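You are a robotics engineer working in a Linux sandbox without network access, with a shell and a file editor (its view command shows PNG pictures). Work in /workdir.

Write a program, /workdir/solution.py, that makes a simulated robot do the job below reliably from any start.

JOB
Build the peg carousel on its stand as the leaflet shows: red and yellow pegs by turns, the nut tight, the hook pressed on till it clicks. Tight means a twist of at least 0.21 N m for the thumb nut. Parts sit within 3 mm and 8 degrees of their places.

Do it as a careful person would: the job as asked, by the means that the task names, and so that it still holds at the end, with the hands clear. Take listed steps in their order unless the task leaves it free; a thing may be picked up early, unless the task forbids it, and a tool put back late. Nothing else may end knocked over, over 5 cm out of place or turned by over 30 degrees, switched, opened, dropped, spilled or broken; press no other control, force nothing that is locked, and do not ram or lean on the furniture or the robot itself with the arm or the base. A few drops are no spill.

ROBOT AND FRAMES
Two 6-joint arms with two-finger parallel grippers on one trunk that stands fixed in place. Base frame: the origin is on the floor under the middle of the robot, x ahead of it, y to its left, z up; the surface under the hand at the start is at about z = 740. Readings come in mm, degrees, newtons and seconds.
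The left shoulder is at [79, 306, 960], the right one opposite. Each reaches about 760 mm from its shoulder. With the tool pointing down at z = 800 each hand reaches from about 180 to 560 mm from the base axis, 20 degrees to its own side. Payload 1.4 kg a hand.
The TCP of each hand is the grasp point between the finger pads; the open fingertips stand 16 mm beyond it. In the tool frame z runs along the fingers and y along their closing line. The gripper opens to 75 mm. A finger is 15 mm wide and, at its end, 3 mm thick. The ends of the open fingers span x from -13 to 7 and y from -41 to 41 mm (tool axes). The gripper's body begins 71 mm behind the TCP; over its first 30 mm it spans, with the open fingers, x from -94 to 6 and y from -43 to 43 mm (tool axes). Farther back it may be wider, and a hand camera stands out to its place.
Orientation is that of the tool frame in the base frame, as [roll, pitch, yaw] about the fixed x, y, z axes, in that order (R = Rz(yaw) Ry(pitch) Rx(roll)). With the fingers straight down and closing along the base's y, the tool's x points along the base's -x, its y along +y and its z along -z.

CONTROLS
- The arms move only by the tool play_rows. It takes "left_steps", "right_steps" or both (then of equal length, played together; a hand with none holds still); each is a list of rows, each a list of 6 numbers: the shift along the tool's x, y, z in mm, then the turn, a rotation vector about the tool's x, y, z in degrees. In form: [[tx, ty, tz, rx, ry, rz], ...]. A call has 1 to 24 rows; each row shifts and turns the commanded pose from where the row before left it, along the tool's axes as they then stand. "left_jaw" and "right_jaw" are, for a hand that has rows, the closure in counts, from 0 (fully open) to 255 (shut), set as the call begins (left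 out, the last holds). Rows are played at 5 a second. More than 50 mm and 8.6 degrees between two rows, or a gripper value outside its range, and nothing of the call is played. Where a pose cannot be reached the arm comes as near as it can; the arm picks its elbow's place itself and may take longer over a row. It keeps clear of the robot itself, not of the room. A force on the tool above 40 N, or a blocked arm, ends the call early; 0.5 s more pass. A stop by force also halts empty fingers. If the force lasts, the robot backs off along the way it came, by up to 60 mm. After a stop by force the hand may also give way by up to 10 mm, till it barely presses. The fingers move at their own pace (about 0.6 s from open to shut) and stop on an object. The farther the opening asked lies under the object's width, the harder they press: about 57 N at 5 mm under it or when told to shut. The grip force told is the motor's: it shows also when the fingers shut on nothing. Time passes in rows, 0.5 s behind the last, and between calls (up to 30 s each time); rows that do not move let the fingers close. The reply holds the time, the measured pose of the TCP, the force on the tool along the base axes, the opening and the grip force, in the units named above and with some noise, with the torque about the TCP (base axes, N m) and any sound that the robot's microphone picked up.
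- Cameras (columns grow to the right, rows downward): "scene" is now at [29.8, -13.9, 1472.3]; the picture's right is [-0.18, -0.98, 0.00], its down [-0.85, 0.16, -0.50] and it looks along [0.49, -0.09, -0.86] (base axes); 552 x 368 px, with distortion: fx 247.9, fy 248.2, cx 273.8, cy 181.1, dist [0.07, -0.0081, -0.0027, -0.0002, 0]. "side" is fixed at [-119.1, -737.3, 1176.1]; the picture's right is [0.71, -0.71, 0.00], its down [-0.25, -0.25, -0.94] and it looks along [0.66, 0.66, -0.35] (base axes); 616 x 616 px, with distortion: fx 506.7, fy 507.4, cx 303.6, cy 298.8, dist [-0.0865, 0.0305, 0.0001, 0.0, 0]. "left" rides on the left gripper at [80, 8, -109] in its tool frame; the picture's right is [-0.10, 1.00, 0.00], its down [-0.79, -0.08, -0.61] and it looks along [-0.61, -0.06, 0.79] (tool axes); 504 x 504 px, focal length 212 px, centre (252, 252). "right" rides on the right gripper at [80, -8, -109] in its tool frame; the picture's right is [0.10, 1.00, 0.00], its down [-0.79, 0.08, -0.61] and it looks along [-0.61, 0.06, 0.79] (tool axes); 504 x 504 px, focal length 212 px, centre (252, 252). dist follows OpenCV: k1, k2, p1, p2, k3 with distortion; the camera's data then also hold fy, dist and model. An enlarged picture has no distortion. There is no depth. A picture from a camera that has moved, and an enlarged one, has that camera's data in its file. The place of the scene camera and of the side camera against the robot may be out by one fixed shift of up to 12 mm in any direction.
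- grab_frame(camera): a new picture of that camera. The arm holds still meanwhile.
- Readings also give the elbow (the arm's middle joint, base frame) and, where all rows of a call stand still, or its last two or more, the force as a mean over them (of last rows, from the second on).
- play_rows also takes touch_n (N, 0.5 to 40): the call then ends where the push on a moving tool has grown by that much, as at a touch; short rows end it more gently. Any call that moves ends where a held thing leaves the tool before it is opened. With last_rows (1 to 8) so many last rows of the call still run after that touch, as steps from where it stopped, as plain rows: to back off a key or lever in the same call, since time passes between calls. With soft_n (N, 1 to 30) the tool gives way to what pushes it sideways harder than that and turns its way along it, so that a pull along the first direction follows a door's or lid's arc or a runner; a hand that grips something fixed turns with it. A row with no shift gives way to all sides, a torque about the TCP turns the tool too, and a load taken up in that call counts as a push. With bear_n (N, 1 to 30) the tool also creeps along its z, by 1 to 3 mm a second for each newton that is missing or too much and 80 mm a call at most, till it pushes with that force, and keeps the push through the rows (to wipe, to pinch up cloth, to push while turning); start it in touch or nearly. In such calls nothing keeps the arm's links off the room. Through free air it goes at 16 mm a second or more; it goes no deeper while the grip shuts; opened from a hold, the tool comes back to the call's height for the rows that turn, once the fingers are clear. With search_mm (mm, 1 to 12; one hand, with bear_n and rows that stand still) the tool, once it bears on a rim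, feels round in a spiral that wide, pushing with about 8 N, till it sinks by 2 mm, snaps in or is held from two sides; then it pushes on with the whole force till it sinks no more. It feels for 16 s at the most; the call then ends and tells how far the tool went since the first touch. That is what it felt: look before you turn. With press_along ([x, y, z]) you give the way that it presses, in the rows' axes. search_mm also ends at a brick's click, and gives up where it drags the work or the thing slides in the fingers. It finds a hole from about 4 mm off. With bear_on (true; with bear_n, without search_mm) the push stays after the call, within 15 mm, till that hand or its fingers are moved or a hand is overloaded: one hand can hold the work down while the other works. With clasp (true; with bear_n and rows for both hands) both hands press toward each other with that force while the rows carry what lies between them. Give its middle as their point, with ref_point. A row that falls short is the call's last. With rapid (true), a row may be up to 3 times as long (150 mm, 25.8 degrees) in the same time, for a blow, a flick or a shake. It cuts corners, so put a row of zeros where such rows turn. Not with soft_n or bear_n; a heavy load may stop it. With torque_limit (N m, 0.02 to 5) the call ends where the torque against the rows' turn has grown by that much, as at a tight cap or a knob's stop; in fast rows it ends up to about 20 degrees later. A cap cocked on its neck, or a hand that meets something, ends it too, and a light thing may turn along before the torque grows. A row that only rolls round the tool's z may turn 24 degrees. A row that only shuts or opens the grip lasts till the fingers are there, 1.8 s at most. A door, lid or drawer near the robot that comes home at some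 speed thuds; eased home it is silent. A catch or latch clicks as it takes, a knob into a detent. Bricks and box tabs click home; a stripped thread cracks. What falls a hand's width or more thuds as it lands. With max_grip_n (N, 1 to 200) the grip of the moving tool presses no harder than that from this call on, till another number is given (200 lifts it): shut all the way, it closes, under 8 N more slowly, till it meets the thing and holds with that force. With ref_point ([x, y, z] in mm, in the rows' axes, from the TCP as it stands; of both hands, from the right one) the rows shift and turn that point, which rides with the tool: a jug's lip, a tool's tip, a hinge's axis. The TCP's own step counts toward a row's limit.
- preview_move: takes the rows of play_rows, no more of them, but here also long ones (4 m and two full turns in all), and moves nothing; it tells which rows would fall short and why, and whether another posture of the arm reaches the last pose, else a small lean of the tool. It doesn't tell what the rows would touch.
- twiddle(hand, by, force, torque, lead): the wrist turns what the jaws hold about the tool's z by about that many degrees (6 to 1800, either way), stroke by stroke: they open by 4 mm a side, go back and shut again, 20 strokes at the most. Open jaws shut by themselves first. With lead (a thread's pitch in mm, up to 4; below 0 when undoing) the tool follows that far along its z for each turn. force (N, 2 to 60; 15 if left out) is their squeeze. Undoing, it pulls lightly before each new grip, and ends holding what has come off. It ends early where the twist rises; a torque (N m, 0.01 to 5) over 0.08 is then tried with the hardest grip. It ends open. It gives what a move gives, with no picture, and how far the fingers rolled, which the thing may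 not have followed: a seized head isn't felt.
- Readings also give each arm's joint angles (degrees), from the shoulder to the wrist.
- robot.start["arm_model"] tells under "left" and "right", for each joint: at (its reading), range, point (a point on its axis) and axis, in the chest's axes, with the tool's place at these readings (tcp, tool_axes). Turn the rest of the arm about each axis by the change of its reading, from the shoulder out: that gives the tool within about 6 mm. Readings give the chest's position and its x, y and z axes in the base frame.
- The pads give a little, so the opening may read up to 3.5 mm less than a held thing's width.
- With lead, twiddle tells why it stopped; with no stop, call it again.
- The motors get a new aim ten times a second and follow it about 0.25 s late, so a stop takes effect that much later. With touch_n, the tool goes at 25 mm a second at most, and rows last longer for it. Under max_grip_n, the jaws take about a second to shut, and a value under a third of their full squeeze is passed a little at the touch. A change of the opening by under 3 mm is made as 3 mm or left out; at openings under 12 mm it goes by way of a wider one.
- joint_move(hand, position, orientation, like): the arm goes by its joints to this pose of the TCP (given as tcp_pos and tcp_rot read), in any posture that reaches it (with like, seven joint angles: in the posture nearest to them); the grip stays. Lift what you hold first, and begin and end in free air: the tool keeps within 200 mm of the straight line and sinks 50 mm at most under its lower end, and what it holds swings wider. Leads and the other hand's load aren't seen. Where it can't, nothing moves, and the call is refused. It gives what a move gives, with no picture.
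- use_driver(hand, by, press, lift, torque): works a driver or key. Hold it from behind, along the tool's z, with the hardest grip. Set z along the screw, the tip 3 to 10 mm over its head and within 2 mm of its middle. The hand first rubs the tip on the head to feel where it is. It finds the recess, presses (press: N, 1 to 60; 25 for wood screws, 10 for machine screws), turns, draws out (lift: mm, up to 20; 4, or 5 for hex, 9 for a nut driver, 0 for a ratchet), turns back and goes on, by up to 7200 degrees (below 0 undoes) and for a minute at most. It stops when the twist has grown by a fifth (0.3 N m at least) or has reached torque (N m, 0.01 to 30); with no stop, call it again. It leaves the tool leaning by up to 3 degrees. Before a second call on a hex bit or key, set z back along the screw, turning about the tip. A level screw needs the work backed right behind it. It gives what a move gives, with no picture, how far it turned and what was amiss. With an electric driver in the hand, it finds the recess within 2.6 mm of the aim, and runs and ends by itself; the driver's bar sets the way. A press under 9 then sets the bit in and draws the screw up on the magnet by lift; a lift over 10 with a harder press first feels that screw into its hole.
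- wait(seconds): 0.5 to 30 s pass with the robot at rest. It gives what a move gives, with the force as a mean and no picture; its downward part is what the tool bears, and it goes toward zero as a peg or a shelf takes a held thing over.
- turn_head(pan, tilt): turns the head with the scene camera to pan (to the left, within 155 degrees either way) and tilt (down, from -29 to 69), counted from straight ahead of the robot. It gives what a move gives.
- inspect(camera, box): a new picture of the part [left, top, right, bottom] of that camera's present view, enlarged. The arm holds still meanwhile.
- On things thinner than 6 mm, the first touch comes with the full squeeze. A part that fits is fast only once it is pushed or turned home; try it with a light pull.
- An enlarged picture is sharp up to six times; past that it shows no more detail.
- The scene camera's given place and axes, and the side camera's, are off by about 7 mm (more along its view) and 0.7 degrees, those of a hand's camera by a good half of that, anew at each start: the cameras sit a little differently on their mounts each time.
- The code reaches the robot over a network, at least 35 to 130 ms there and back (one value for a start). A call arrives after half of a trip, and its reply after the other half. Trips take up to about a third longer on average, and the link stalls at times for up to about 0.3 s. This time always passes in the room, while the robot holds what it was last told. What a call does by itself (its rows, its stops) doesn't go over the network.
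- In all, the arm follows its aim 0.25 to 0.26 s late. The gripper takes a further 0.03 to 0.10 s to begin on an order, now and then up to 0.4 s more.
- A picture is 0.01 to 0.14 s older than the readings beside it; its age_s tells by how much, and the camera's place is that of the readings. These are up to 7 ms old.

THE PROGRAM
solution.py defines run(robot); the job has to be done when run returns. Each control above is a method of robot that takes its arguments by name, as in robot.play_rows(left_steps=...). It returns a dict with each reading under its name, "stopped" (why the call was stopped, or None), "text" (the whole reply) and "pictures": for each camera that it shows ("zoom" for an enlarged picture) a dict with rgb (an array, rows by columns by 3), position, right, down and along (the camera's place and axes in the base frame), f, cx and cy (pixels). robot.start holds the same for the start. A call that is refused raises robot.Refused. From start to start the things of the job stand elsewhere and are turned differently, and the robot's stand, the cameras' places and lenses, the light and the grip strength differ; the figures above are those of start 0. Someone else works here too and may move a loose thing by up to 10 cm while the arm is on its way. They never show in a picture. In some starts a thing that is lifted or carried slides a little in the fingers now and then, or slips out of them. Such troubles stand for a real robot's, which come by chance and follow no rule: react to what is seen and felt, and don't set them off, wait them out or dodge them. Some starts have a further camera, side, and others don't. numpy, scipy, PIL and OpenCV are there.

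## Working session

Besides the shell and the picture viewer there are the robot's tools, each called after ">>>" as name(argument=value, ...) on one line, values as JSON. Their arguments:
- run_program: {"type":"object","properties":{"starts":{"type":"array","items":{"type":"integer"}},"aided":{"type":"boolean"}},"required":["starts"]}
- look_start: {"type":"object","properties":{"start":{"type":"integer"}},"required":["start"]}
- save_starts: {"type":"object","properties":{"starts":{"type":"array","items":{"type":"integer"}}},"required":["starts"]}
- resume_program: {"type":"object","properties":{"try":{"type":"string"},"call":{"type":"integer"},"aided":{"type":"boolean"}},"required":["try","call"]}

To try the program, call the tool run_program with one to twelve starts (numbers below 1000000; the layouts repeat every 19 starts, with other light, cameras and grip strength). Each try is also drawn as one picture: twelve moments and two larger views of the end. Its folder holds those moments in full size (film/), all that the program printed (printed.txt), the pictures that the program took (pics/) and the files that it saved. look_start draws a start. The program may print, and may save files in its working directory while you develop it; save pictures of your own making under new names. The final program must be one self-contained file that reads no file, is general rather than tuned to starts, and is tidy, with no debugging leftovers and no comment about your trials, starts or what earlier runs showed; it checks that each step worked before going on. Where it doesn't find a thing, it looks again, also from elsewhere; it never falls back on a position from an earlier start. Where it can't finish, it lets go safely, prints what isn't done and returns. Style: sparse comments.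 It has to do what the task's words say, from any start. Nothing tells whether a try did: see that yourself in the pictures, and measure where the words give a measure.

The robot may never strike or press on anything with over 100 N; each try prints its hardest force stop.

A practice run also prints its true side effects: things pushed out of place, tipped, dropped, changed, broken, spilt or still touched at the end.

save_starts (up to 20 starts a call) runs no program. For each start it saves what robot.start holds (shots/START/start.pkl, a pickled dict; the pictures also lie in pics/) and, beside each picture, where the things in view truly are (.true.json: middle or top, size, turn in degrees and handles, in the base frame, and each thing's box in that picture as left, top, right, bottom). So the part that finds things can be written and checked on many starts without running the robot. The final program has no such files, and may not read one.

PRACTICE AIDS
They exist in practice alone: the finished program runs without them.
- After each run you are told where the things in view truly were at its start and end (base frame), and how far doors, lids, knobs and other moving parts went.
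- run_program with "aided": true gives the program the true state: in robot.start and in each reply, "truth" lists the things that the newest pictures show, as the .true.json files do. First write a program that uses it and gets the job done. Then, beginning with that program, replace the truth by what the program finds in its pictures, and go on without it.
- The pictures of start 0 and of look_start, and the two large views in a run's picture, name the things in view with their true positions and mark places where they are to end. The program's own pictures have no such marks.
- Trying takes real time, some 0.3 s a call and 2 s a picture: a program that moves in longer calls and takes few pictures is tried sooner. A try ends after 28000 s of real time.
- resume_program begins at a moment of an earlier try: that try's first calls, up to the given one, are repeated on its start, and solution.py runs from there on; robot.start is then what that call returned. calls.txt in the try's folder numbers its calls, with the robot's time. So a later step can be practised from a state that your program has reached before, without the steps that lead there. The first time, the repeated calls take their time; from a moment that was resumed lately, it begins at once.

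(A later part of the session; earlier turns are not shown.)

```bash
cd /workdir && wc -l src/*.py && ls runs | tail -12 && cat src/i_see.py
```

```text
   169 src/a_math.py
   125 src/b_solid.py
    89 src/c_model.py
   284 src/d_vision.py
   194 src/e_arm.py
   290 src/f_find.py
   137 src/g_room.py
   129 src/h_plan.py
   366 src/h_route.py
   372 src/i_see.py
   200 src/j_skill.py
   194 src/k_fasten.py
   166 src/l_job.py
    11 src/m_run.py
  2726 total
022_start11
022_start14
022_start15
022_start17
022_start2
022_start3
022_start5
022_start9
023_start2
024_start0
024_start1
024_start6


# ---------------------------------------------------------------- looking and moving

PARK = {hand: np.array([side * 95, -10, 105, 80, 0, 0.0]) for hand, side in zip(HANDS, (1, -1))}
LIFTS = [np.zeros(6)] + [a * np.array(v) for a in (5, 10, 16, 24, 34) for v in ((0, -1, 0, 0.6, 0, 0), (0, -1.9, 1.5, 0.4, 0, 0))]
# A hand that watches looks past its fingertips.
GAZE = rot(EX, 15) @ EZ
POSTS = np.array([rot(EZ, yaw) @ rot(EY, -tilt) @ DOWN @ rot(EZ, roll) for yaw in range(0, 360, 15)
                  for tilt in range(15, 76, 15) for roll in range(-90, 91, 45)])


def ease(s):
    s = np.clip(s, 0, 1)
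    return s * s * (3 - 2 * s)


def round_about(points, margin):
    return (np.reshape(points, (-1, 1, 3)) + block(*[(-margin, margin)] * 3)).reshape(-1, 3)


class Worker:
    """Surveys the table, looks with the hands and moves them about."""

    def __init__(self, robot):
        self.rig = Rig(robot)
        self.arms = self.rig.arms
        self.world = self.planner = self.scene = None
        self.frame = np.array(robot.start['pictures']['scene']['rgb'].shape[1::-1])
        self.rng = np.random.default_rng(1)

    def other(self, arm):
        return self.arms[OTHER[arm.hand]]

    def begin(self):
        for hand, arm in self.arms.items():
            arm.follow(np.linspace(arm.q, PARK[hand], 17)[1:])
        for pan, tilt in ((0, 57), (20, 52), (-20, 52), (0, 45), (0, 65)):
            self.rig.call('turn_head', pan=pan, tilt=tilt)
            wide = self.rig.picture('scene', [0, 0, *self.frame])
            kit = find_kit(wide, 749.0)
            if kit is not None:
                break
        else:
            raise Trouble('the stand was not found')
        self.rig.kit = kit
        self.scene = View(wide, inv(kit) @ camera_pose(wide))
        white_balance(self.scene)
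        self.survey()
        for arm in self.arms.values():
            self.calibrate(arm)

    def scene_view(self):
        """An enlarged picture of the whole work area from the head."""
        wide = self.rig.picture('scene', [0, 0, *self.frame])
        uv = View(wide, self.scene.T).pixel(block(WORK_X, WORK_Y, (TABLE_Z, 80)))
        low, high, tile = np.maximum(uv.min(0), 0), np.minimum(uv.max(0), self.frame), np.array([120, 80])
        counts = np.ceil((high - low - tile) / (tile - 15)).astype(int) + 1
        corners = [np.linspace(a, b, n).astype(int) for a, b, n in zip(low, high - tile, counts)]
        tiles = [self.rig.picture('scene', [x, y, x + tile[0], y + tile[1]]) for x in corners[0] for y in corners[1]]
        view = View(mosaic(wide, tiles), self.scene.T, self.scene.gains)
        white_balance(view)
        others = self.world.bodies()[2:] if self.world else []
        fit_camera(view, [(STAND, STILL)], others, inv(view.T)[:3, 3], [(view.T, spread(8, 1))], [10, 6, 3, 2, 2])
        self.scene = view
        return view

    def survey(self):
        """Park the hands, check what is built and find all loose parts."""
        for arm in self.arms.values():
            self.park(arm)
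        view = self.scene_view()
        clutter, hidden = find_clutter(view)
        if self.world is None:
            self.world = World(self.rig.kit, clutter)
            self.planner = Planner(self.arms, self.world)
        world = self.world
        others = [b for b in world.built() if b[0] is not HUB]
        T, _, support = fit_body([view], HUB, world.hub, [(STILL, spread([1.5, 1.5, 0.05], [0.05, 0.05, 4]))], [8, 4, 2], others)
        note('hub', to_vec(T), support)  #DBG
        if support[0] > 0.4:
            world.move_hub(T)
        doubtful = [p for p in world.parts if p.place and not self.shows(view, p)]
        before, world.parts = [p for p in world.parts if not p.place], [p for p in world.parts if p.place]
        self.find_loose(view, hidden, before)
        if doubtful:
            for part in doubtful:
                self.check(part)
            before += [p for p in doubtful if not p.place]
            world.parts = [p for p in world.parts if p.place]
            self.find_loose(view, hidden, before)
        note('survey', [(p.kind, p.centre.round().tolist(), len(p.rivals)) for p in world.parts if not p.place], view=view, bodies=world.bodies())  #DBG

    def find_loose(self, view, hidden, before):
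        world, hidden = self.world, hidden | ~area_mask(view, WORK_X, WORK_Y, (TABLE_Z, 40))
        for kind, count in COUNTS.items():
            old = [p for p in before if p.kind == kind]
            found = find_parts(view, kind, count - sum(p.kind == kind for p in world.parts), world.bodies(), hidden, [p.lay for p in old])
            for part in found:
                part.moves = max((p.moves for p in old if np.linalg.norm(apply(p.lay, p.shape.centre) - part.centre) < 25), default=0)
            world.parts += found

    def shows(self, view, part):
        """Whether the head sees a part in its place."""
        T, _, support = fit_body([view], part.shape, part.T, [(part.T, spread(1.5, 3))], [5, 2.5], self.world.bodies(part))
        off = np.linalg.norm(view.pixel(apply(T, part.shape.corners)) - view.pixel(apply(part.T, part.shape.corners)), axis=1).max()
        note('shows', part.place, '%.1f px' % off, support)  #DBG
        return support[0] > 0.45 and off < 5

    def check(self, part):
        """Look at a built part with both hands."""
        eyes, across = [], ORIGIN
        for arm in self.arms.values():
            if self.watch(arm, apply(part.T, SKINS[part.shape][::20]), self.world.bodies(part), across):
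                eyes.append(arm)
                across = part.centre - (arm.tool() @ arm.mount)[:3, 3]
        self.sits(part, eyes)
        for arm in eyes:
            self.park(arm)

    def sits(self, part, eyes):
        """Whether a part sits in its place, as some hands see it. If not, it counts as loose again."""
        views = self.anchored(eyes, part.place, apply(part.T, part.shape.corners), [part.body], part)
        support, T, _ = self.locate(views, part.shape, part.T, doubt_of([1.5, 1.5, 2.5], 3), lambda _: self.world.bodies(part))
        off = offset_from(T, part.T, part.shape.centre)
        if part.kind not in ('arm', *PEGS):
            off[5] = 0
        note('sits', part.place, '%.2f' % support, off, views=views, bodies=[(part.shape, T)])  #DBG
        play = 1.4 if part.kind in (*PEGS, 'hook', 'nut') else 1.0
        if support > 0.4 and np.linalg.norm(off[:3]) < 2.0 * play and np.linalg.norm(off[3:]) < 5 * play:
            return True
        part.place, part.fast = None, False
        if support > 0.4:
            part.T = part.lay = T
        return False

    def socket(self, place):
        """The part that takes a peg, or None."""
        return next((p for p in self.world.parts if place and place[0] in PEGS and p.place == ('arm', place[1])), None)

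    def anchored(self, eyes, place, points, hiding, *without):
        """Enlarged views of some points and of what bears a place, with their cameras put right against that."""
        world, base = self.world, self.socket(place)
        if not place:
            return [self.zoom(arm, round_about(points, 10)) for arm in eyes]
        if base:
            shape, T, doubt = base.shape, base.T, doubt_of([0.7, 1.0, 0.4], [0.4, 0.4, 1.0], base.T)
        else:
            shape, T, doubt = HUB, world.hub, doubt_of([0.8, 0.8, 0.1], [0.1, 0.1, 2.0])
        views = [self.zoom(arm, round_about(np.r_[points, apply(T, shape.corners)], 6)) for arm in eyes]
        hiding = hiding + [b for b in world.bodies(base, *without) if b[0] is not HUB or base]
        support, X, fits = self.locate(views, shape, T, doubt, lambda _: hiding, 1.3)
        note('anchor', '%.2f' % support, offset_from(X, T, shape.centre), *[('%.2f %.1f' % f[1:], offset_from(f[0], X, shape.centre)[:3]) for f in fits])  #DBG
        if support > 0.4:
            for view, (seen, met, shown) in zip(views, fits):
                if met > 0.42 and shown > 0.3:
                    view.T = X @ inv(seen) @ view.T
            if base:
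                base.T = X
            else:
                world.move_hub(X)
        return views

    def locate(self, views, shape, T, doubt, hiding, error=0.25):
        """The pose near T that suits all views best. Returns its edge support, the pose and each view's own fit."""
        views, best = [view.shaded(shape.solids[0].colour) for view in views], (-NEVER, 0.0, T, [])
        for attempt in range(14 * bool(views)):
            jolt = self.rng.multivariate_normal(np.zeros(6), doubt) * (attempt >= len(views)) * (1 + attempt / 10)
            first = attempt % len(views)
            X, fits = fuse(views[first:] + views[:first], shape, T, doubt * (1 + 2 * jolt.any()),
                           nudged(T, jolt, apply(T, shape.centre)), hiding, error)
            fits, off = [fits[view] for view in views], offset_from(X, T, shape.centre)
            support, shown = np.array([fit[1:] for fit in fits]).T
            worth = shown @ (support - 0.4) - 0.004 * off @ np.linalg.solve(doubt, off)
            if worth > best[0] + 0.02:
                best = (worth, shown @ support / max(shown.sum(), 0.5), X, fits)
                weakest = support[shown > 0.3].min(initial=1)
            if weakest > 0.75 - attempt / 60:
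                break
        return best[1:]

    def refit(self, part, views, info):
        """Fit a part's pose anew, if the views show it well enough."""
        px = window(views[-1], part.centre, 1)[2]
        T, _, support = fit_body(views, part.shape, part.T, [(part.T, info)],
                                 np.clip(np.array([4, 2, 1]) * px, 2.5, 20), self.world.bodies(part))
        note('refit', part.kind, support, offset_from(T, part.T, part.shape.centre), view=views[-1], bodies=[(part.shape, T)])  #DBG
        if support[0] > 0.4:
            part.T = T
        return support[0] > 0.4

    # ---- hand cameras

    def hand_view(self, arm, box=None):
        other = self.other(arm)
        return View(self.rig.picture(arm.hand, box), arm.tool() @ arm.mount, arm.gains, gripper_bodies(inv(arm.mount), arm.width),
                    gripper_bodies(other.tool(), other.width) + [(CAMERA, other.tool())])

    def zoom(self, arm, points):
        """An enlarged picture of some points."""
        f, middle, full = arm.lens
        C = apply(inv(arm.tool() @ arm.mount), points)
        uv = np.clip(f * C[:, :2] / np.maximum(C[:, 2:], 1) + middle, 0, full)
        size = int(np.clip(np.ptp(uv, axis=0).max() + 8, full / 5, full))
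        corner = np.clip((uv.min(0) + uv.max(0) - size) / 2, 0, full - size).astype(int)
        return self.hand_view(arm, [*corner, *(corner + size)])

    def look(self, arm):
        """A wide picture from a hand. The stand in it tells where the hand truly is."""
        kit, world = self.rig.kit, self.world
        covariance = arm.cal.expect(arm.q, kit)
        view = self.hand_view(arm)
        arm.gains = white_balance(view)
        expected, sigma, tcp = view.T, np.sqrt(np.diag(covariance)), inv(arm.mount)[:3, 3]
        doubt = view.f * (np.linalg.norm(sigma[:3]) / 200 + np.radians(np.linalg.norm(sigma[3:])))
        reaches = [r for r in (22, 14, 9) if r < 2 * doubt] + [6, 4, 2.5]
        other, blind, best = self.other(arm), view.blind, (0.0, 0.0, None, None)
        hiding = [p.body for p in world.loose()] + ([(other.held.shape, other.load())] if other.held else [])
        view.blind = blind + ([(arm.held.shape, inv(arm.grip @ arm.mount))] if arm.held else [])
        for attempt in range(14 if doubt > 12 else 5):
            if attempt == 1:
                covariance = arm.cal.expect(arm.q, kit, 2.0)
            jolt = self.rng.multivariate_normal(np.zeros(6), covariance) * (attempt > 1) * (1 + 0.05 * attempt)
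            view.T = nudged(expected, jolt, arm.tool()[:3, 3])
            info, support, count = fit_camera(view, world.built(), hiding, tcp, [(expected, np.linalg.inv(covariance))],
                                              reaches if attempt == 0 else [16, 10, 6, 4, 2.5])
            off = offset_from(view.T, expected, tcp)
            worth = support - 0.003 * max(off @ np.linalg.solve(covariance, off) - 12, 0)
            if count > 40 and worth > best[0] - 0.02 * (attempt == 1):
                best = (worth, support, view.T, info)
            if best[0] > 0.68 or (count < 30 and doubt < 12):
                break
        view.located = best[0] > 0.5
        if view.located:
            arm.cal.learn(arm.q, kit, best[2] @ inv(arm.mount), best[3])
        view.T, view.blind = arm.tool() @ arm.mount, blind
        note('look', arm.hand, 'sup %.2f %.2f n %d tries %d doubt %.0f' % (best[0], best[1], count, attempt, doubt), offset_from(view.T, expected, tcp), view=view, bodies=world.bodies())  #DBG
        return view

    def fit_mount(self, arm):
        """Find the camera's place on the hand from the fingers in its picture."""
        view = self.hand_view(arm, [162, 162, 342, 342])
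        view.T, view.blind, view.others = arm.mount, [], []
        grey = view.image.mean(2)
        view.maps[DARK] = ramp(grey, *(np.percentile(grey, [60, 8]) @ [[0.7, 0.3], [0.3, 0.7]])).astype(np.float32)
        fingers = gripper_bodies(STILL, arm.width)[1:]
        _, support, _ = fit_camera(view, fingers, [], ORIGIN, [(arm.mount, spread([2.5, 2.5, 5], 0.3, arm.mount))], [32, 24, 14, 8, 4, 3])
        note('mount', arm.hand, to_vec(inv(arm.mount) @ view.T), '%.2f' % support, view=view, bodies=fingers)  #DBG
        if support > 0.7:
            arm.mount = view.T
        return support > 0.7

    def outlook(self, arm, spot, distance, tilt, roll=0.0):
        """The joints at which a hand's camera looks at a spot, or None."""
        way = spot - apply(inv(self.rig.kit), ARM_BASE[arm.hand])
        R = rot(EZ, np.degrees(np.arctan2(way[1], way[0]))) @ rot(EY, -tilt) @ DOWN @ rot(EZ, roll)
        q, margin = arm.joints(pose(R, spot - R @ arm.mount[:3, 2] * distance))
        return q if margin > 3 and self.room(arm, q[None])[0] > 14 else None

    def calibrate(self, arm):
        side = 1 if arm.hand == 'left' else -1
        if arm.width < 74:
            arm.jaw(75)
        for x, y, tilt in ((-70, 510, -5), (-120, 500, -15), (20, 520, 0), (-70, 560, 10), (190, 250, 5)):
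            q = self.outlook(arm, np.array([x, side * y, TABLE_Z]), 190, tilt)
            if q is not None:
                self.travel(arm, q)
                if self.fit_mount(arm):
                    break
        located = 0
        for y, distance, tilt, roll in ((40, 230, 5, 0), (130, 190, 25, 60), (130, 190, 10, -60), (0, 170, 30, 0), (200, 200, 0, 0), (0, 260, 15, 0)):
            q = self.outlook(arm, np.array([-30, side * y, 40]), distance, tilt, roll)
            if q is not None and located < 3:
                self.travel(arm, q)
                located += self.look(arm).located
        if not located:
            raise Trouble(f'the {arm.hand} camera does not find the stand')
        self.park(arm)

    def watch(self, arm, points, hiding, across):
        """Bring a free hand to where it sees some points from the side, crosswise to a way. Returns whether it could."""
        rays = POSTS @ arm.mount[:3, :3] @ GAZE
        n = np.repeat(np.flatnonzero((rays[:, 2] < -0.22) & (rays[:, 2] > -0.75)), 3)
        rays, distance = rays[n], np.resize([280.0, 360, 450], len(n))
        eyes = points.mean(0) - rays * distance[:, None]
        q, margin = arm.joints(pose(POSTS[n], eyes - POSTS[n] @ arm.mount[:3, 3]))
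        cost = (distance / 250 + 8 * (rays[:, 2] + 0.42) ** 2 + 2.5 * (unit(rays * [1, 1, 0]) @ unit(across * [1, 1, 0])) ** 2
                + np.exp(-np.maximum(margin, 0) / 10) + np.abs(q - arm.q).max(1) / 200)
        links = link_points(arm.hand, q)[:, 2:]
        fine = (margin > 6) & ((links[..., 0] > 230) | (np.abs(links[..., 1]) > 280)).all(1)
        order = [n for n in np.argsort(cost) if fine[n]][:250]
        other, best = self.other(arm), (NEVER, None)
        hiding = hiding + gripper_bodies(other.tool(), other.width) + [(CAMERA, other.tool())]
        for n in np.array(order)[self.room(arm, q[order]) > 19][:70] if order else ():
            if cost[n] < best[0]:
                hidden = [shape.hides(apply(inv(T), points), apply(inv(T), eyes[n]), 0) for shape, T in hiding]
                hidden += [solid.hides(points, eyes[n]) for solid in self.world.clutter]
                best = min(best, (cost[n] + 5 * np.any(hidden, 0).mean(), n))
        if best[1] is None:
            return False
        note('watch', arm.hand, '%.1f %.1f' % (best[0], cost[best[1]]), rays[best[1]], distance[best[1]], unit(across))  #DBG
        self.travel(arm, q[best[1]])
        self.look(arm)
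        return True

    # ---- free motion

    def room(self, arm, path):
        """The room that a hand and its load have at joint positions."""
        T, cloud, other = arm.tool(path), self.world.cloud(), self.other(arm)
        cloud = np.r_[cloud, gripper_cloud(other.tool(), other.width)]
        if other.held:
            cloud = np.r_[cloud, cloud_of([(other.held.shape, other.load())], 2.0)]
        apart = np.linalg.norm(link_points(arm.hand, path)[:, :, None] - link_points(other.hand, other.q), axis=-1).min((1, 2))
        room = [gripper_room(T, arm.width, cloud), floor_room(T, arm.width), self.world.wrist_room(arm.hand, path), (apart - 120) / 2]
        if arm.held:
            X = T @ inv(arm.grip)
            P = apply(X, arm.held.shape.corners)
            room += [part_room(arm.held.kind, X, cloud), (P[..., 2] - floor_height(P)).min(1)]
        return np.min(room, 0)

    def way(self, arm, start, goal):
        """The joint path with the least lift that has room, and by how much it falls short of that."""
        s = np.linspace(0, 1, 160)[:, None]
        best = (NEVER, None)
        for lift in LIFTS:
            along = ease((s - 0.12) / 0.76) if lift.any() else s
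            path = start + (goal - start) * along + lift * ease(np.minimum(s, 1 - s) / 0.3)
            path = np.clip(path, np.minimum(LOW, np.minimum(start, goal)), np.maximum(HIGH, np.maximum(start, goal)))
            T = fk(arm.hand, path)
            step = to_vec(inv(T[:-1]) @ T[1:])
            length = np.r_[0, np.cumsum(np.maximum(np.linalg.norm(step[:, :3], axis=1), 5.5 * np.linalg.norm(step[:, 3:], axis=1)))]

            def at(distances):
                return np.array([np.interp(distances, length, joint) for joint in path.T]).T

            d = np.linspace(0, length[-1], int(length[-1] / 12) + 2)
            room = self.room(arm, at(d))
            short = (np.minimum(14, np.minimum(room[0] + 0.2 * d, room[-1] + 0.2 * d[::-1]) - 1.5) - room).max()
            if short < best[0]:
                count = int(length[-1] / 30) + 3
                u = np.arange(1, count + 1) / count
                best = (short, at(length[-1] * (0.45 * u + 0.55 * ease(u))))
            if short <= 0:
                break
        return best

    def travel(self, arm, goal):
        if np.abs(goal - arm.q).max() < 0.3:
            return
        if (goal < LOW - 3).any() or (goal > HIGH + 3).any():
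            raise Trouble('a pose is out of reach')
        short, path = self.way(arm, arm.q, goal)
        for middle in ((0.0, 95.0, 60.0), (-20.0, 110.0, 60.0), (10.0, 60.0, 70.0)) if short > 0 else ():
            via = np.r_[(arm.q[0] + goal[0]) / 2, middle, 0, (arm.q[5] + goal[5]) / 2]
            first, second = self.way(arm, arm.q, via), self.way(arm, via, goal)
            if short > 0 and max(first[0], second[0]) < short and self.room(arm, via[None])[0] > 14:
                short, path = max(first[0], second[0]), np.r_[first[1], second[1]]
        note('travel', arm.hand, len(path), '%.1f' % short, goal.round())  #DBG
        if short > 9:
            raise Trouble('no free way')
        path = np.r_[[arm.q], path, path[-1:]]
        try:
            arm.follow(path[1:])
        except Trouble:
            reached = max(np.abs(path - arm.q).sum(1).argmin(), 1)
            arm.follow(path[max(reached - 2, 0):reached][::-1])
            raise

    def park(self, arm):
        if np.abs(arm.q - PARK[arm.hand]).max() > 4:
            self.travel(arm, PARK[arm.hand])
```

```bash
cd /workdir && cat src/j_skill.py src/g_room.py
```

```text
# ---------------------------------------------------------------- taking parts up and putting them down

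GRIP_FORCE, DRAG_FORCE = 40, 4.0


def centred(grip, planned):
    """A grip as the closing fingers leave it: square to them and in their middle."""
    R = swing(grip[:3, 1], planned[:3, 1]) @ grip[:3, :3]
    return pose(R, grip[:3, 3] + planned[:3, 1] * (planned[:3, 1] @ (planned[:3, 3] - grip[:3, 3])))


def squared(grip):
    """The two grips that may come of closing on an arm's bar across its corners, with their grades."""
    middle, closing = SHAPES['arm'].solids[0].centre, grip[:3, 1]
    return [(turned(grip, swing(closing, axis * np.sign(axis @ closing)), middle), grade)
            for axis, grade in ((EY, SURE), (EZ, INTERIM))]


class Handler(Worker):
    """Takes parts up, passes them on, slides them and puts them down."""

    @contextlib.contextmanager
    def trying(self, arm, T):
        """Plans shun a tool pose at which a step ends in trouble."""
        try:
            yield
        except Trouble:
            self.planner.failed[arm.hand].append(T)
            raise

    def examine(self, arm, part):
        """Look closely at a loose part."""
        self.look(arm)
        view = self.zoom(arm, round_about(apply(part.T, part.shape.corners), 14))
        others, colour = self.world.bodies(part), COLOURS[part.kind]
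        alike = [(shape, T) for shape, T in others if (shape.colour == colour).any()]
        ignored = sum(silhouette(view, *body) for body in alike + [(shape, view.T @ T) for shape, T in view.blind]) > 0
        weight, shaded = evidence(view, colour, ignored), view.shaded(colour)
        fits = [judged(shaded, part.kind, weight, part.T, others, 1.0 - 0.05 * n, n == 0) for n in range(2)]
        fits += [judged(shaded, part.kind, weight, T, others, 0.9) for T in part.rivals]
        if max(fits, key=lambda fit: fit[0])[2] < 0.78:
            sight = unit(part.centre - self.scene.T[:3, 3])
            fits += [judged(shaded, part.kind, weight, shifted(part.T, way * far), others, 0.85)
                     for way in (sight, *part.T[:3, :3].T) if way is sight or abs(way[2]) < 0.7 for far in (-18, -8, 8, 18)]
        _, mean, support, T = max(fits, key=lambda fit: fit[0])
        note('examine', part.kind, 'mean %.2f sup %.2f' % (mean, support), np.argmax([f[0] for f in fits]), offset_from(T, part.T, part.shape.centre), view=view, bodies=[(part.shape, T)])  #DBG
        if mean < 0.2 or support < 0.48:
            raise Trouble(f'a {part.kind} is not where it was')
        part.T = part.lay = nearest_twin(part.kind, T, part.T)
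        part.rivals = []

    def between_fingers(self, arm, part):
        """Whether a part still lies as it did, now that the open fingers stand round it."""
        view = self.hand_view(arm, [132, 132, 372, 372]).shaded(COLOURS[part.kind])
        others = self.world.bodies(part)
        shown, whole = (visible_edges(view, part.shape, part.T, hiding, 9999)[1].sum() for hiding in (others, ()))
        return shown < max(0.5 * whole, 12) or self.refit(part, [view], spread(1.5, 2))

    def approach(self, arm, T, opening):
        """Bring a hand to where it looks at a tool pose, with the other hand out of the way."""
        self.park(self.other(arm))
        if abs(arm.width - opening) > 5:
            arm.jaw(opening)
        self.travel(arm, arm.joints(backed(T, LOOK_BACK))[0])

    def close_on(self, arm, T, grasps, g, opening):
        """Shut the fingers on a part that is at pose T."""
        arm.jaw(0, GRIP_FORCE)
        note('grip', 'width %.1f of %.1f' % (arm.width, grasps.width[g]), offset_from(arm.tool(), T @ grasps.T[g], ORIGIN))  #DBG
        if not -4.5 - 3 * (grasps.grade[g] == ROUGH) < arm.width - grasps.width[g] < 4 or arm.width < 3:
            arm.jaw(opening)
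            arm.line(backed(arm.tool(), LOOK_BACK))
            raise Trouble('the fingers missed a part')
        arm.grip, arm.grade = centred(inv(T) @ arm.tool(), grasps.T[g]), grasps.grade[g]

    def pick(self, part, leg):
        """Take a part up. Returns False if it lies otherwise than the plan had it."""
        arm, grasps, cloud = self.arms[leg.hand], GRASPS[part.kind], self.world.cloud(part)
        grasp, width = grasps.T[leg.g], grasps.width[[leg.g]]
        planned = part.T @ grasp
        with self.trying(arm, planned):
            self.approach(arm, planned, min(width[0] + 34, 75))
            self.examine(arm, part)
            T = part.T @ grasp
            T = shifted(T, EZ * np.clip(0.8 - floor_room(T[None], width + OPENINGS[0])[0], 0, 2.0))
            far, turn = gap(planned, T)
            (cost,), (opening,) = self.planner.access(T[None], width, cloud)
            lift, = self.planner.lifts(part, T[None], width, cloud)
            if far > 8 or turn > 12 or cost == NEVER or not lift.any() or arm.joints(T)[1] < 0:
                note('replan', '%.1f %.1f' % (far, turn), cost, lift)  #DBG
                self.planner.failed[arm.hand].append(planned)
                return False
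            arm.jaw(opening)
            arm.line(backed(T, 30), step=8)
            arm.line(T, step=5)
            off = arm.settle(T, near=(1.0, 1.0, 0.8), lean=1.2, tries=6)
            note('at', '%.1f' % off, offset_from(arm.tool(), T, ORIGIN), arm.force)  #DBG
            if off > 3.2 or not self.between_fingers(arm, part):
                arm.line(backed(arm.tool(), LOOK_BACK), step=8)
                raise Trouble(f'the fingers do not get round a {part.kind}')
            self.close_on(arm, part.T, grasps, leg.g, opening)
            arm.held, part.T = part, None
            part.moves += 1
            arm.line(shifted(arm.tool(), lift), step=5)
            self.see_held(arm, [self.zoom(arm, round_about(apply(arm.load(), part.shape.corners), 10))])
        return True

    def see_held(self, arm, views):
        """Find how the part sits in the fingers. Returns whether it was seen."""
        part, tool = arm.held, arm.tool()
        if arm.width < 3:
            raise Trouble(f'a {part.kind} slipped out')
        doubt = doubt_of([2.5, 1.2, 2.5], [1.5, 5, 1.5], tool)
        if part.kind == 'hook':
            spin = np.r_[ORIGIN, 8 * arm.load()[:3, 2]]
            doubt += np.outer(spin, spin)
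        grips = squared(arm.grip) if arm.grade == ROUGH else [(arm.grip, arm.grade)]
        fits = [(*self.locate(views, part.shape, tool @ inv(grip), doubt, lambda _: self.world.bodies()), grade) for grip, grade in grips]
        support, T, seen, grade = max(fits, key=lambda fit: fit[0])
        note('held', part.kind, ['%.2f' % f[0] for f in fits], to_vec(inv(tool) @ T @ arm.grip), *['%.2f %.1f' % f[1:] for f in seen], views=views, bodies=[(part.shape, T)])  #DBG
        if support > 0.4:
            arm.grip, arm.grade = inv(T) @ tool, grade
        return support > 0.4

    def hand_over(self, giver, leg):
        """Pass the held part to the other hand, which is returned."""
        taker, part = self.other(giver), giver.held
        grasps, g = GRASPS[part.kind], leg.detail
        opening = grasps.width[g] + 14
        self.park(taker)
        with self.trying(taker, leg.target @ grasps.T[g]):
            self.travel(giver, giver.joints(leg.target @ giver.grip)[0])
            self.see_held(giver, [self.look(giver)])
            T = giver.load()
            taker.jaw(opening + 20)
            self.travel(taker, taker.joints(backed(T @ grasps.T[g], LOOK_BACK))[0])
            self.look(taker)
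            for back, doubt in ((22, doubt_of(3.5, 3)), (0, doubt_of(2, 2))):
                near = self.zoom(taker, round_about(apply(T, part.shape.corners), 10))
                near.others = []
                support, X, _ = self.locate([near], part.shape, T, doubt, lambda X: gripper_bodies(X @ giver.grip, giver.width))
                note('offer', '%.2f' % support, offset_from(X, T, part.shape.centre), view=near, bodies=[(part.shape, X)] + gripper_bodies(X @ giver.grip, giver.width))  #DBG
                if support < 0.45 or giver.width < 3:
                    taker.line(backed(taker.tool(), 30))
                    raise Trouble('a hand does not see what the other offers')
                T = X
                taker.jaw(opening)
                taker.line(backed(T @ grasps.T[g], back), step=5)
            taker.settle(T @ grasps.T[g], near=(1.2, 1.2, 1.2), lean=1.5, tries=5)
            self.close_on(taker, T, grasps, g, opening)
        giver.jaw(giver.width + 12)
        giver.held, taker.held = None, part
        giver.line(backed(giver.tool(), LOOK_BACK), step=7)
        self.park(giver)
        self.see_held(taker, [self.zoom(taker, round_about(apply(taker.load(), part.shape.corners), 10))])
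        return taker

    def release(self, arm, T, place=None):
        part = arm.held
        arm.jaw(arm.width + 9)
        part.T, part.lay, part.place, arm.held = T, T, place, None
        arm.line(backed(arm.tool(), LOOK_BACK - 10), step=7)

    def put_down(self, arm, target):
        """Lay the held part on the mat."""
        self.park(self.other(arm))
        with self.trying(arm, target @ arm.grip):
            self.travel(arm, arm.joints(shifted(target, EZ * 25) @ arm.grip)[0])
            self.see_held(arm, [self.look(arm)])
            T = shifted(target, EZ * 0.5) @ arm.grip
            arm.line(shifted(T, EZ * max(-floor_room(T[None], arm.width + 9)[0], 0)), step=4)
            self.release(arm, target)

    def slide(self, part, hand, T, shift):
        """Slide a part with the tips of the shut fingers, which first touch it at pose T."""
        arm, touch, pushing = self.arms[hand], inv(part.T) @ T, part.kind != 'cover'
        run_up = -RUN_UP * unit(shift) if pushing else 3 * EZ
        self.planner.failed[hand].append(T)
        self.approach(arm, shifted(T, run_up), 40)
        self.examine(arm, part)
        moved = apply(part.T @ touch, TIP * EZ) - apply(T, TIP * EZ)
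        if np.linalg.norm(moved) > (3 if pushing else 7):
            return
        # Between fixed things the fingers keep to their planned line.
        T = shifted(T, (moved @ unit(shift)) * unit(shift) if pushing else moved)
        arm.jaw(0, 10)
        arm.line(backed(shifted(T, run_up), 12), step=7)
        arm.line(shifted(T, run_up), step=4)
        arm.settle(shifted(T, run_up), TIP * EZ, near=(1.2, 1.2, 0.8), lean=1.5, tries=4)
        along = np.r_[np.zeros(3), np.linspace(0, 1, int(np.linalg.norm(shift) / 4) + 2)]
        path = arm.joints(shifted(np.array([T] * len(along)), along[:, None] * shift))[0]
        arm.follow([q + arm.lead(q, TIP * EZ, 0 if pushing else DRAG_FORCE * min(n / 3, 1)) for n, q in enumerate(path)],
                   free=False, touch_n=15)
        note('slid', offset_from(arm.tool(), shifted(T, shift), TIP * EZ), arm.force)  #DBG
        arm.line(shifted(arm.tool(), -3 * unit(shift) if pushing else 6 * EZ), step=3)
        arm.line(backed(arm.tool(), LOOK_BACK), step=7)
        part.T = part.lay = shifted(part.T, shift)
        self.survey()


# ---------------------------------------------------------------- room to move

class Field:
    """The distance to some convex pieces, kept on a grid."""

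    def __init__(self, solids, step, reach=22.0):
        self.step = step
        self.low = np.min([s.low for s in solids], 0) - reach - step
        self.size = ((np.max([s.high for s in solids], 0) + reach + step - self.low) / step).astype(int) + 2
        self.grid = np.full(self.size, reach, np.float32)
        for s in solids:
            a, b = self.cell(s.low - reach), self.cell(s.high + reach) + 1
            P = np.moveaxis(np.mgrid[a[0]:b[0], a[1]:b[1], a[2]:b[2]], 0, -1) * step + self.low
            outside = np.linalg.norm(P - np.clip(P, s.low, s.high), axis=-1)
            depth = np.array([s.depth(layer) for layer in P])
            part = self.grid[a[0]:b[0], a[1]:b[1], a[2]:b[2]]
            np.minimum(part, np.where(outside > 0, np.maximum(depth, outside), depth), out=part)

    def cell(self, P):
        return np.clip((P - self.low.astype(np.float32)) / np.float32(self.step) + 0.5, 0, self.size - 1.0).astype(np.int32)

    def at(self, P):
        i = self.cell(P)
        return self.grid[i[..., 0], i[..., 1], i[..., 2]]


def skin(solids, spacing):
    """Points spread over the edges and faces of convex pieces."""
    edges, faces = [], []
    for s in solids:
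        for i, j, *_ in s.edges:
            edges.append(np.linspace(s.points[i], s.points[j], int(np.linalg.norm(s.points[i] - s.points[j]) / spacing * 2) + 2))
        P = np.stack(np.meshgrid(*(np.arange(a + spacing / 2, b, 1.5 * spacing) for a, b in zip(s.low, s.high))), -1).reshape(-1, 3)
        out = P @ s.planes[:, :3].T + s.planes[:, 3]
        near = np.flatnonzero((out.max(1) < 0) & (out.max(1) > -1.5 * spacing))
        faces.append(P[near] - out[near].max(1)[:, None] * s.planes[out[near].argmax(1), :3])
    P = np.concatenate([s.points for s in solids] + edges + faces)
    return P[np.unique(np.floor(P / spacing), axis=0, return_index=True)[1]]


FINGER_FIELD, BODY_FIELD = Field(FINGERS[1].solids, 1.0), Field(PALM.solids + CAMERA.solids, 3.0, 30.0)
SIGHT = Solid(np.r_[block((12, 18), (-5, 5), (-30, -22)), block((72, 78), (-5, 5), (-150, -105))], PLAIN)
SIGHT_FIELD = Field([SIGHT], 3.0, 6.0)
FIELDS = {kind: Field(shape.solids, 1.0, 16.0) for kind, shape in SHAPES.items()}
SKINS = {shape: skin(shape.solids, 3.5 if shape in (STAND, HUB) else 2.5) for shape in (STAND, HUB, *SHAPES.values())}
FINGER_SKIN, BODY_SKIN = skin(FINGERS[1].solids, 4.0), skin(PALM.solids + CAMERA.solids, 10.0)
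FINGER_CORNERS, BODY_CORNERS = FINGERS[1].corners, np.r_[PALM.corners, CAMERA.corners]
PLATFORM = Solid(block((-100, 155), (-440, 440), (700, 895)), PLAIN)
BODY_MARGIN = 5.0


def both_fingers(P, opening):
    P = P + np.multiply.outer(np.asarray(opening, float) / 2, EY)[..., None, :]
    return np.concatenate([P, P * [1, -1, 1]], -2)


def least(field, T, cloud, corners, fold=None):
    """For each pose of a field, its least distance to a cloud of points (x, y, z, margin)."""
    if not len(T):
        return np.zeros(0)
    span = apply(T, corners).reshape(-1, 3)
    cloud = cloud[((cloud[:, :3] > span.min(0) - 25) & (cloud[:, :3] < span.max(0) + 25)).all(1)].astype(np.float32)
    room, back = np.full(len(T), 99.0), inv(T).astype(np.float32)
    if len(cloud):
        chunk = max(1, 200000 // len(cloud))
        for n in range(0, len(T), chunk):
            P = cloud[:, :3] @ np.swapaxes(back[n:n + chunk, :3, :3], 1, 2) + back[n:n + chunk, None, :3, 3]
            if fold is not None:
                P[..., 1] = np.abs(P[..., 1]) - fold[n:n + chunk, None]
            room[n:n + chunk] = (field.at(P) - cloud[:, 3]).min(1)
    return room


def gripper_room(T, opening, cloud):
    """The gripper's least distance to a cloud, for each of its poses."""
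    half = np.broadcast_to(np.asarray(opening, np.float32) / 2, len(T))
    return np.minimum(least(FINGER_FIELD, T, cloud, both_fingers(FINGER_CORNERS, 2 * half.max(initial=0)), half),
                      least(BODY_FIELD, T, cloud[::2], BODY_CORNERS) - BODY_MARGIN)


def part_room(kind, T, cloud):
    return least(FIELDS[kind], T, cloud, block(*zip(SHAPES[kind].low, SHAPES[kind].high)))


def floor_room(T, opening):
    """The gripper's height over the mat or the table."""
    P = np.concatenate([apply(T, both_fingers(FINGER_CORNERS, np.broadcast_to(opening, len(T)))),
                        apply(T, BODY_CORNERS) - BODY_MARGIN * EZ], 1)
    return (P[..., 2] - floor_height(P)).min(1)


def marked(P, margin=0.0):
    return np.c_[P, np.full(len(P), margin)]


def cloud_of(bodies, margin=0.0):
    return marked(np.concatenate([apply(T, SKINS[shape]) for shape, T in bodies]), margin)


def gripper_cloud(T, opening):
    return np.r_[marked(apply(T, both_fingers(FINGER_SKIN, opening)), 1.0), marked(apply(T, BODY_SKIN), 5.0)]


class World:
    """What is known of the things on the table, in the kit frame."""

    def __init__(self, kit, clutter):
        self.parts, self.hub, self.kit = [], STILL.copy(), kit
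        self.clutter = clutter + [Solid(apply(inv(kit), PLATFORM.points), PLAIN)]
        rim = np.concatenate([np.linspace(a, b, 120) for a, b in zip(*(np.roll(rectangle(MAT_X, MAT_Y, 0), n, 0) for n in (0, 1)))])
        self.fixed = np.r_[cloud_of([(STAND, STILL)]), marked(rim, -1.0), marked(skin(self.clutter, 12.0), 8.0)]

    def bodies(self, *without):
        return [(STAND, STILL), (HUB, self.hub)] + [p.body for p in self.parts if p not in without and p.T is not None]

    def loose(self):
        return [p for p in self.parts if not p.place and p.T is not None]

    def built(self):
        return self.bodies(*self.loose())

    def cloud(self, *without):
        loose = [cloud_of([p.body], 0.0 if p.place else 1.5) for p in self.parts if p not in without and p.T is not None]
        return np.concatenate([self.fixed, cloud_of([(HUB, self.hub)])] + loose)

    def move_hub(self, T):
        for p in self.parts:
            if p.place:
                p.T = T @ inv(self.hub) @ p.T
        self.hub = T

    def wrist_room(self, hand, q):
        """The room that the wrist's motors and the forearm have from large things."""
        P = apply(inv(self.kit), link_points(hand, q)[..., [1, 2, 4], :].reshape(-1, 3))
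        return np.min([s.depth(P) for s in self.clutter], 0).reshape(*q.shape[:-1], 3).min(-1) - 45
```

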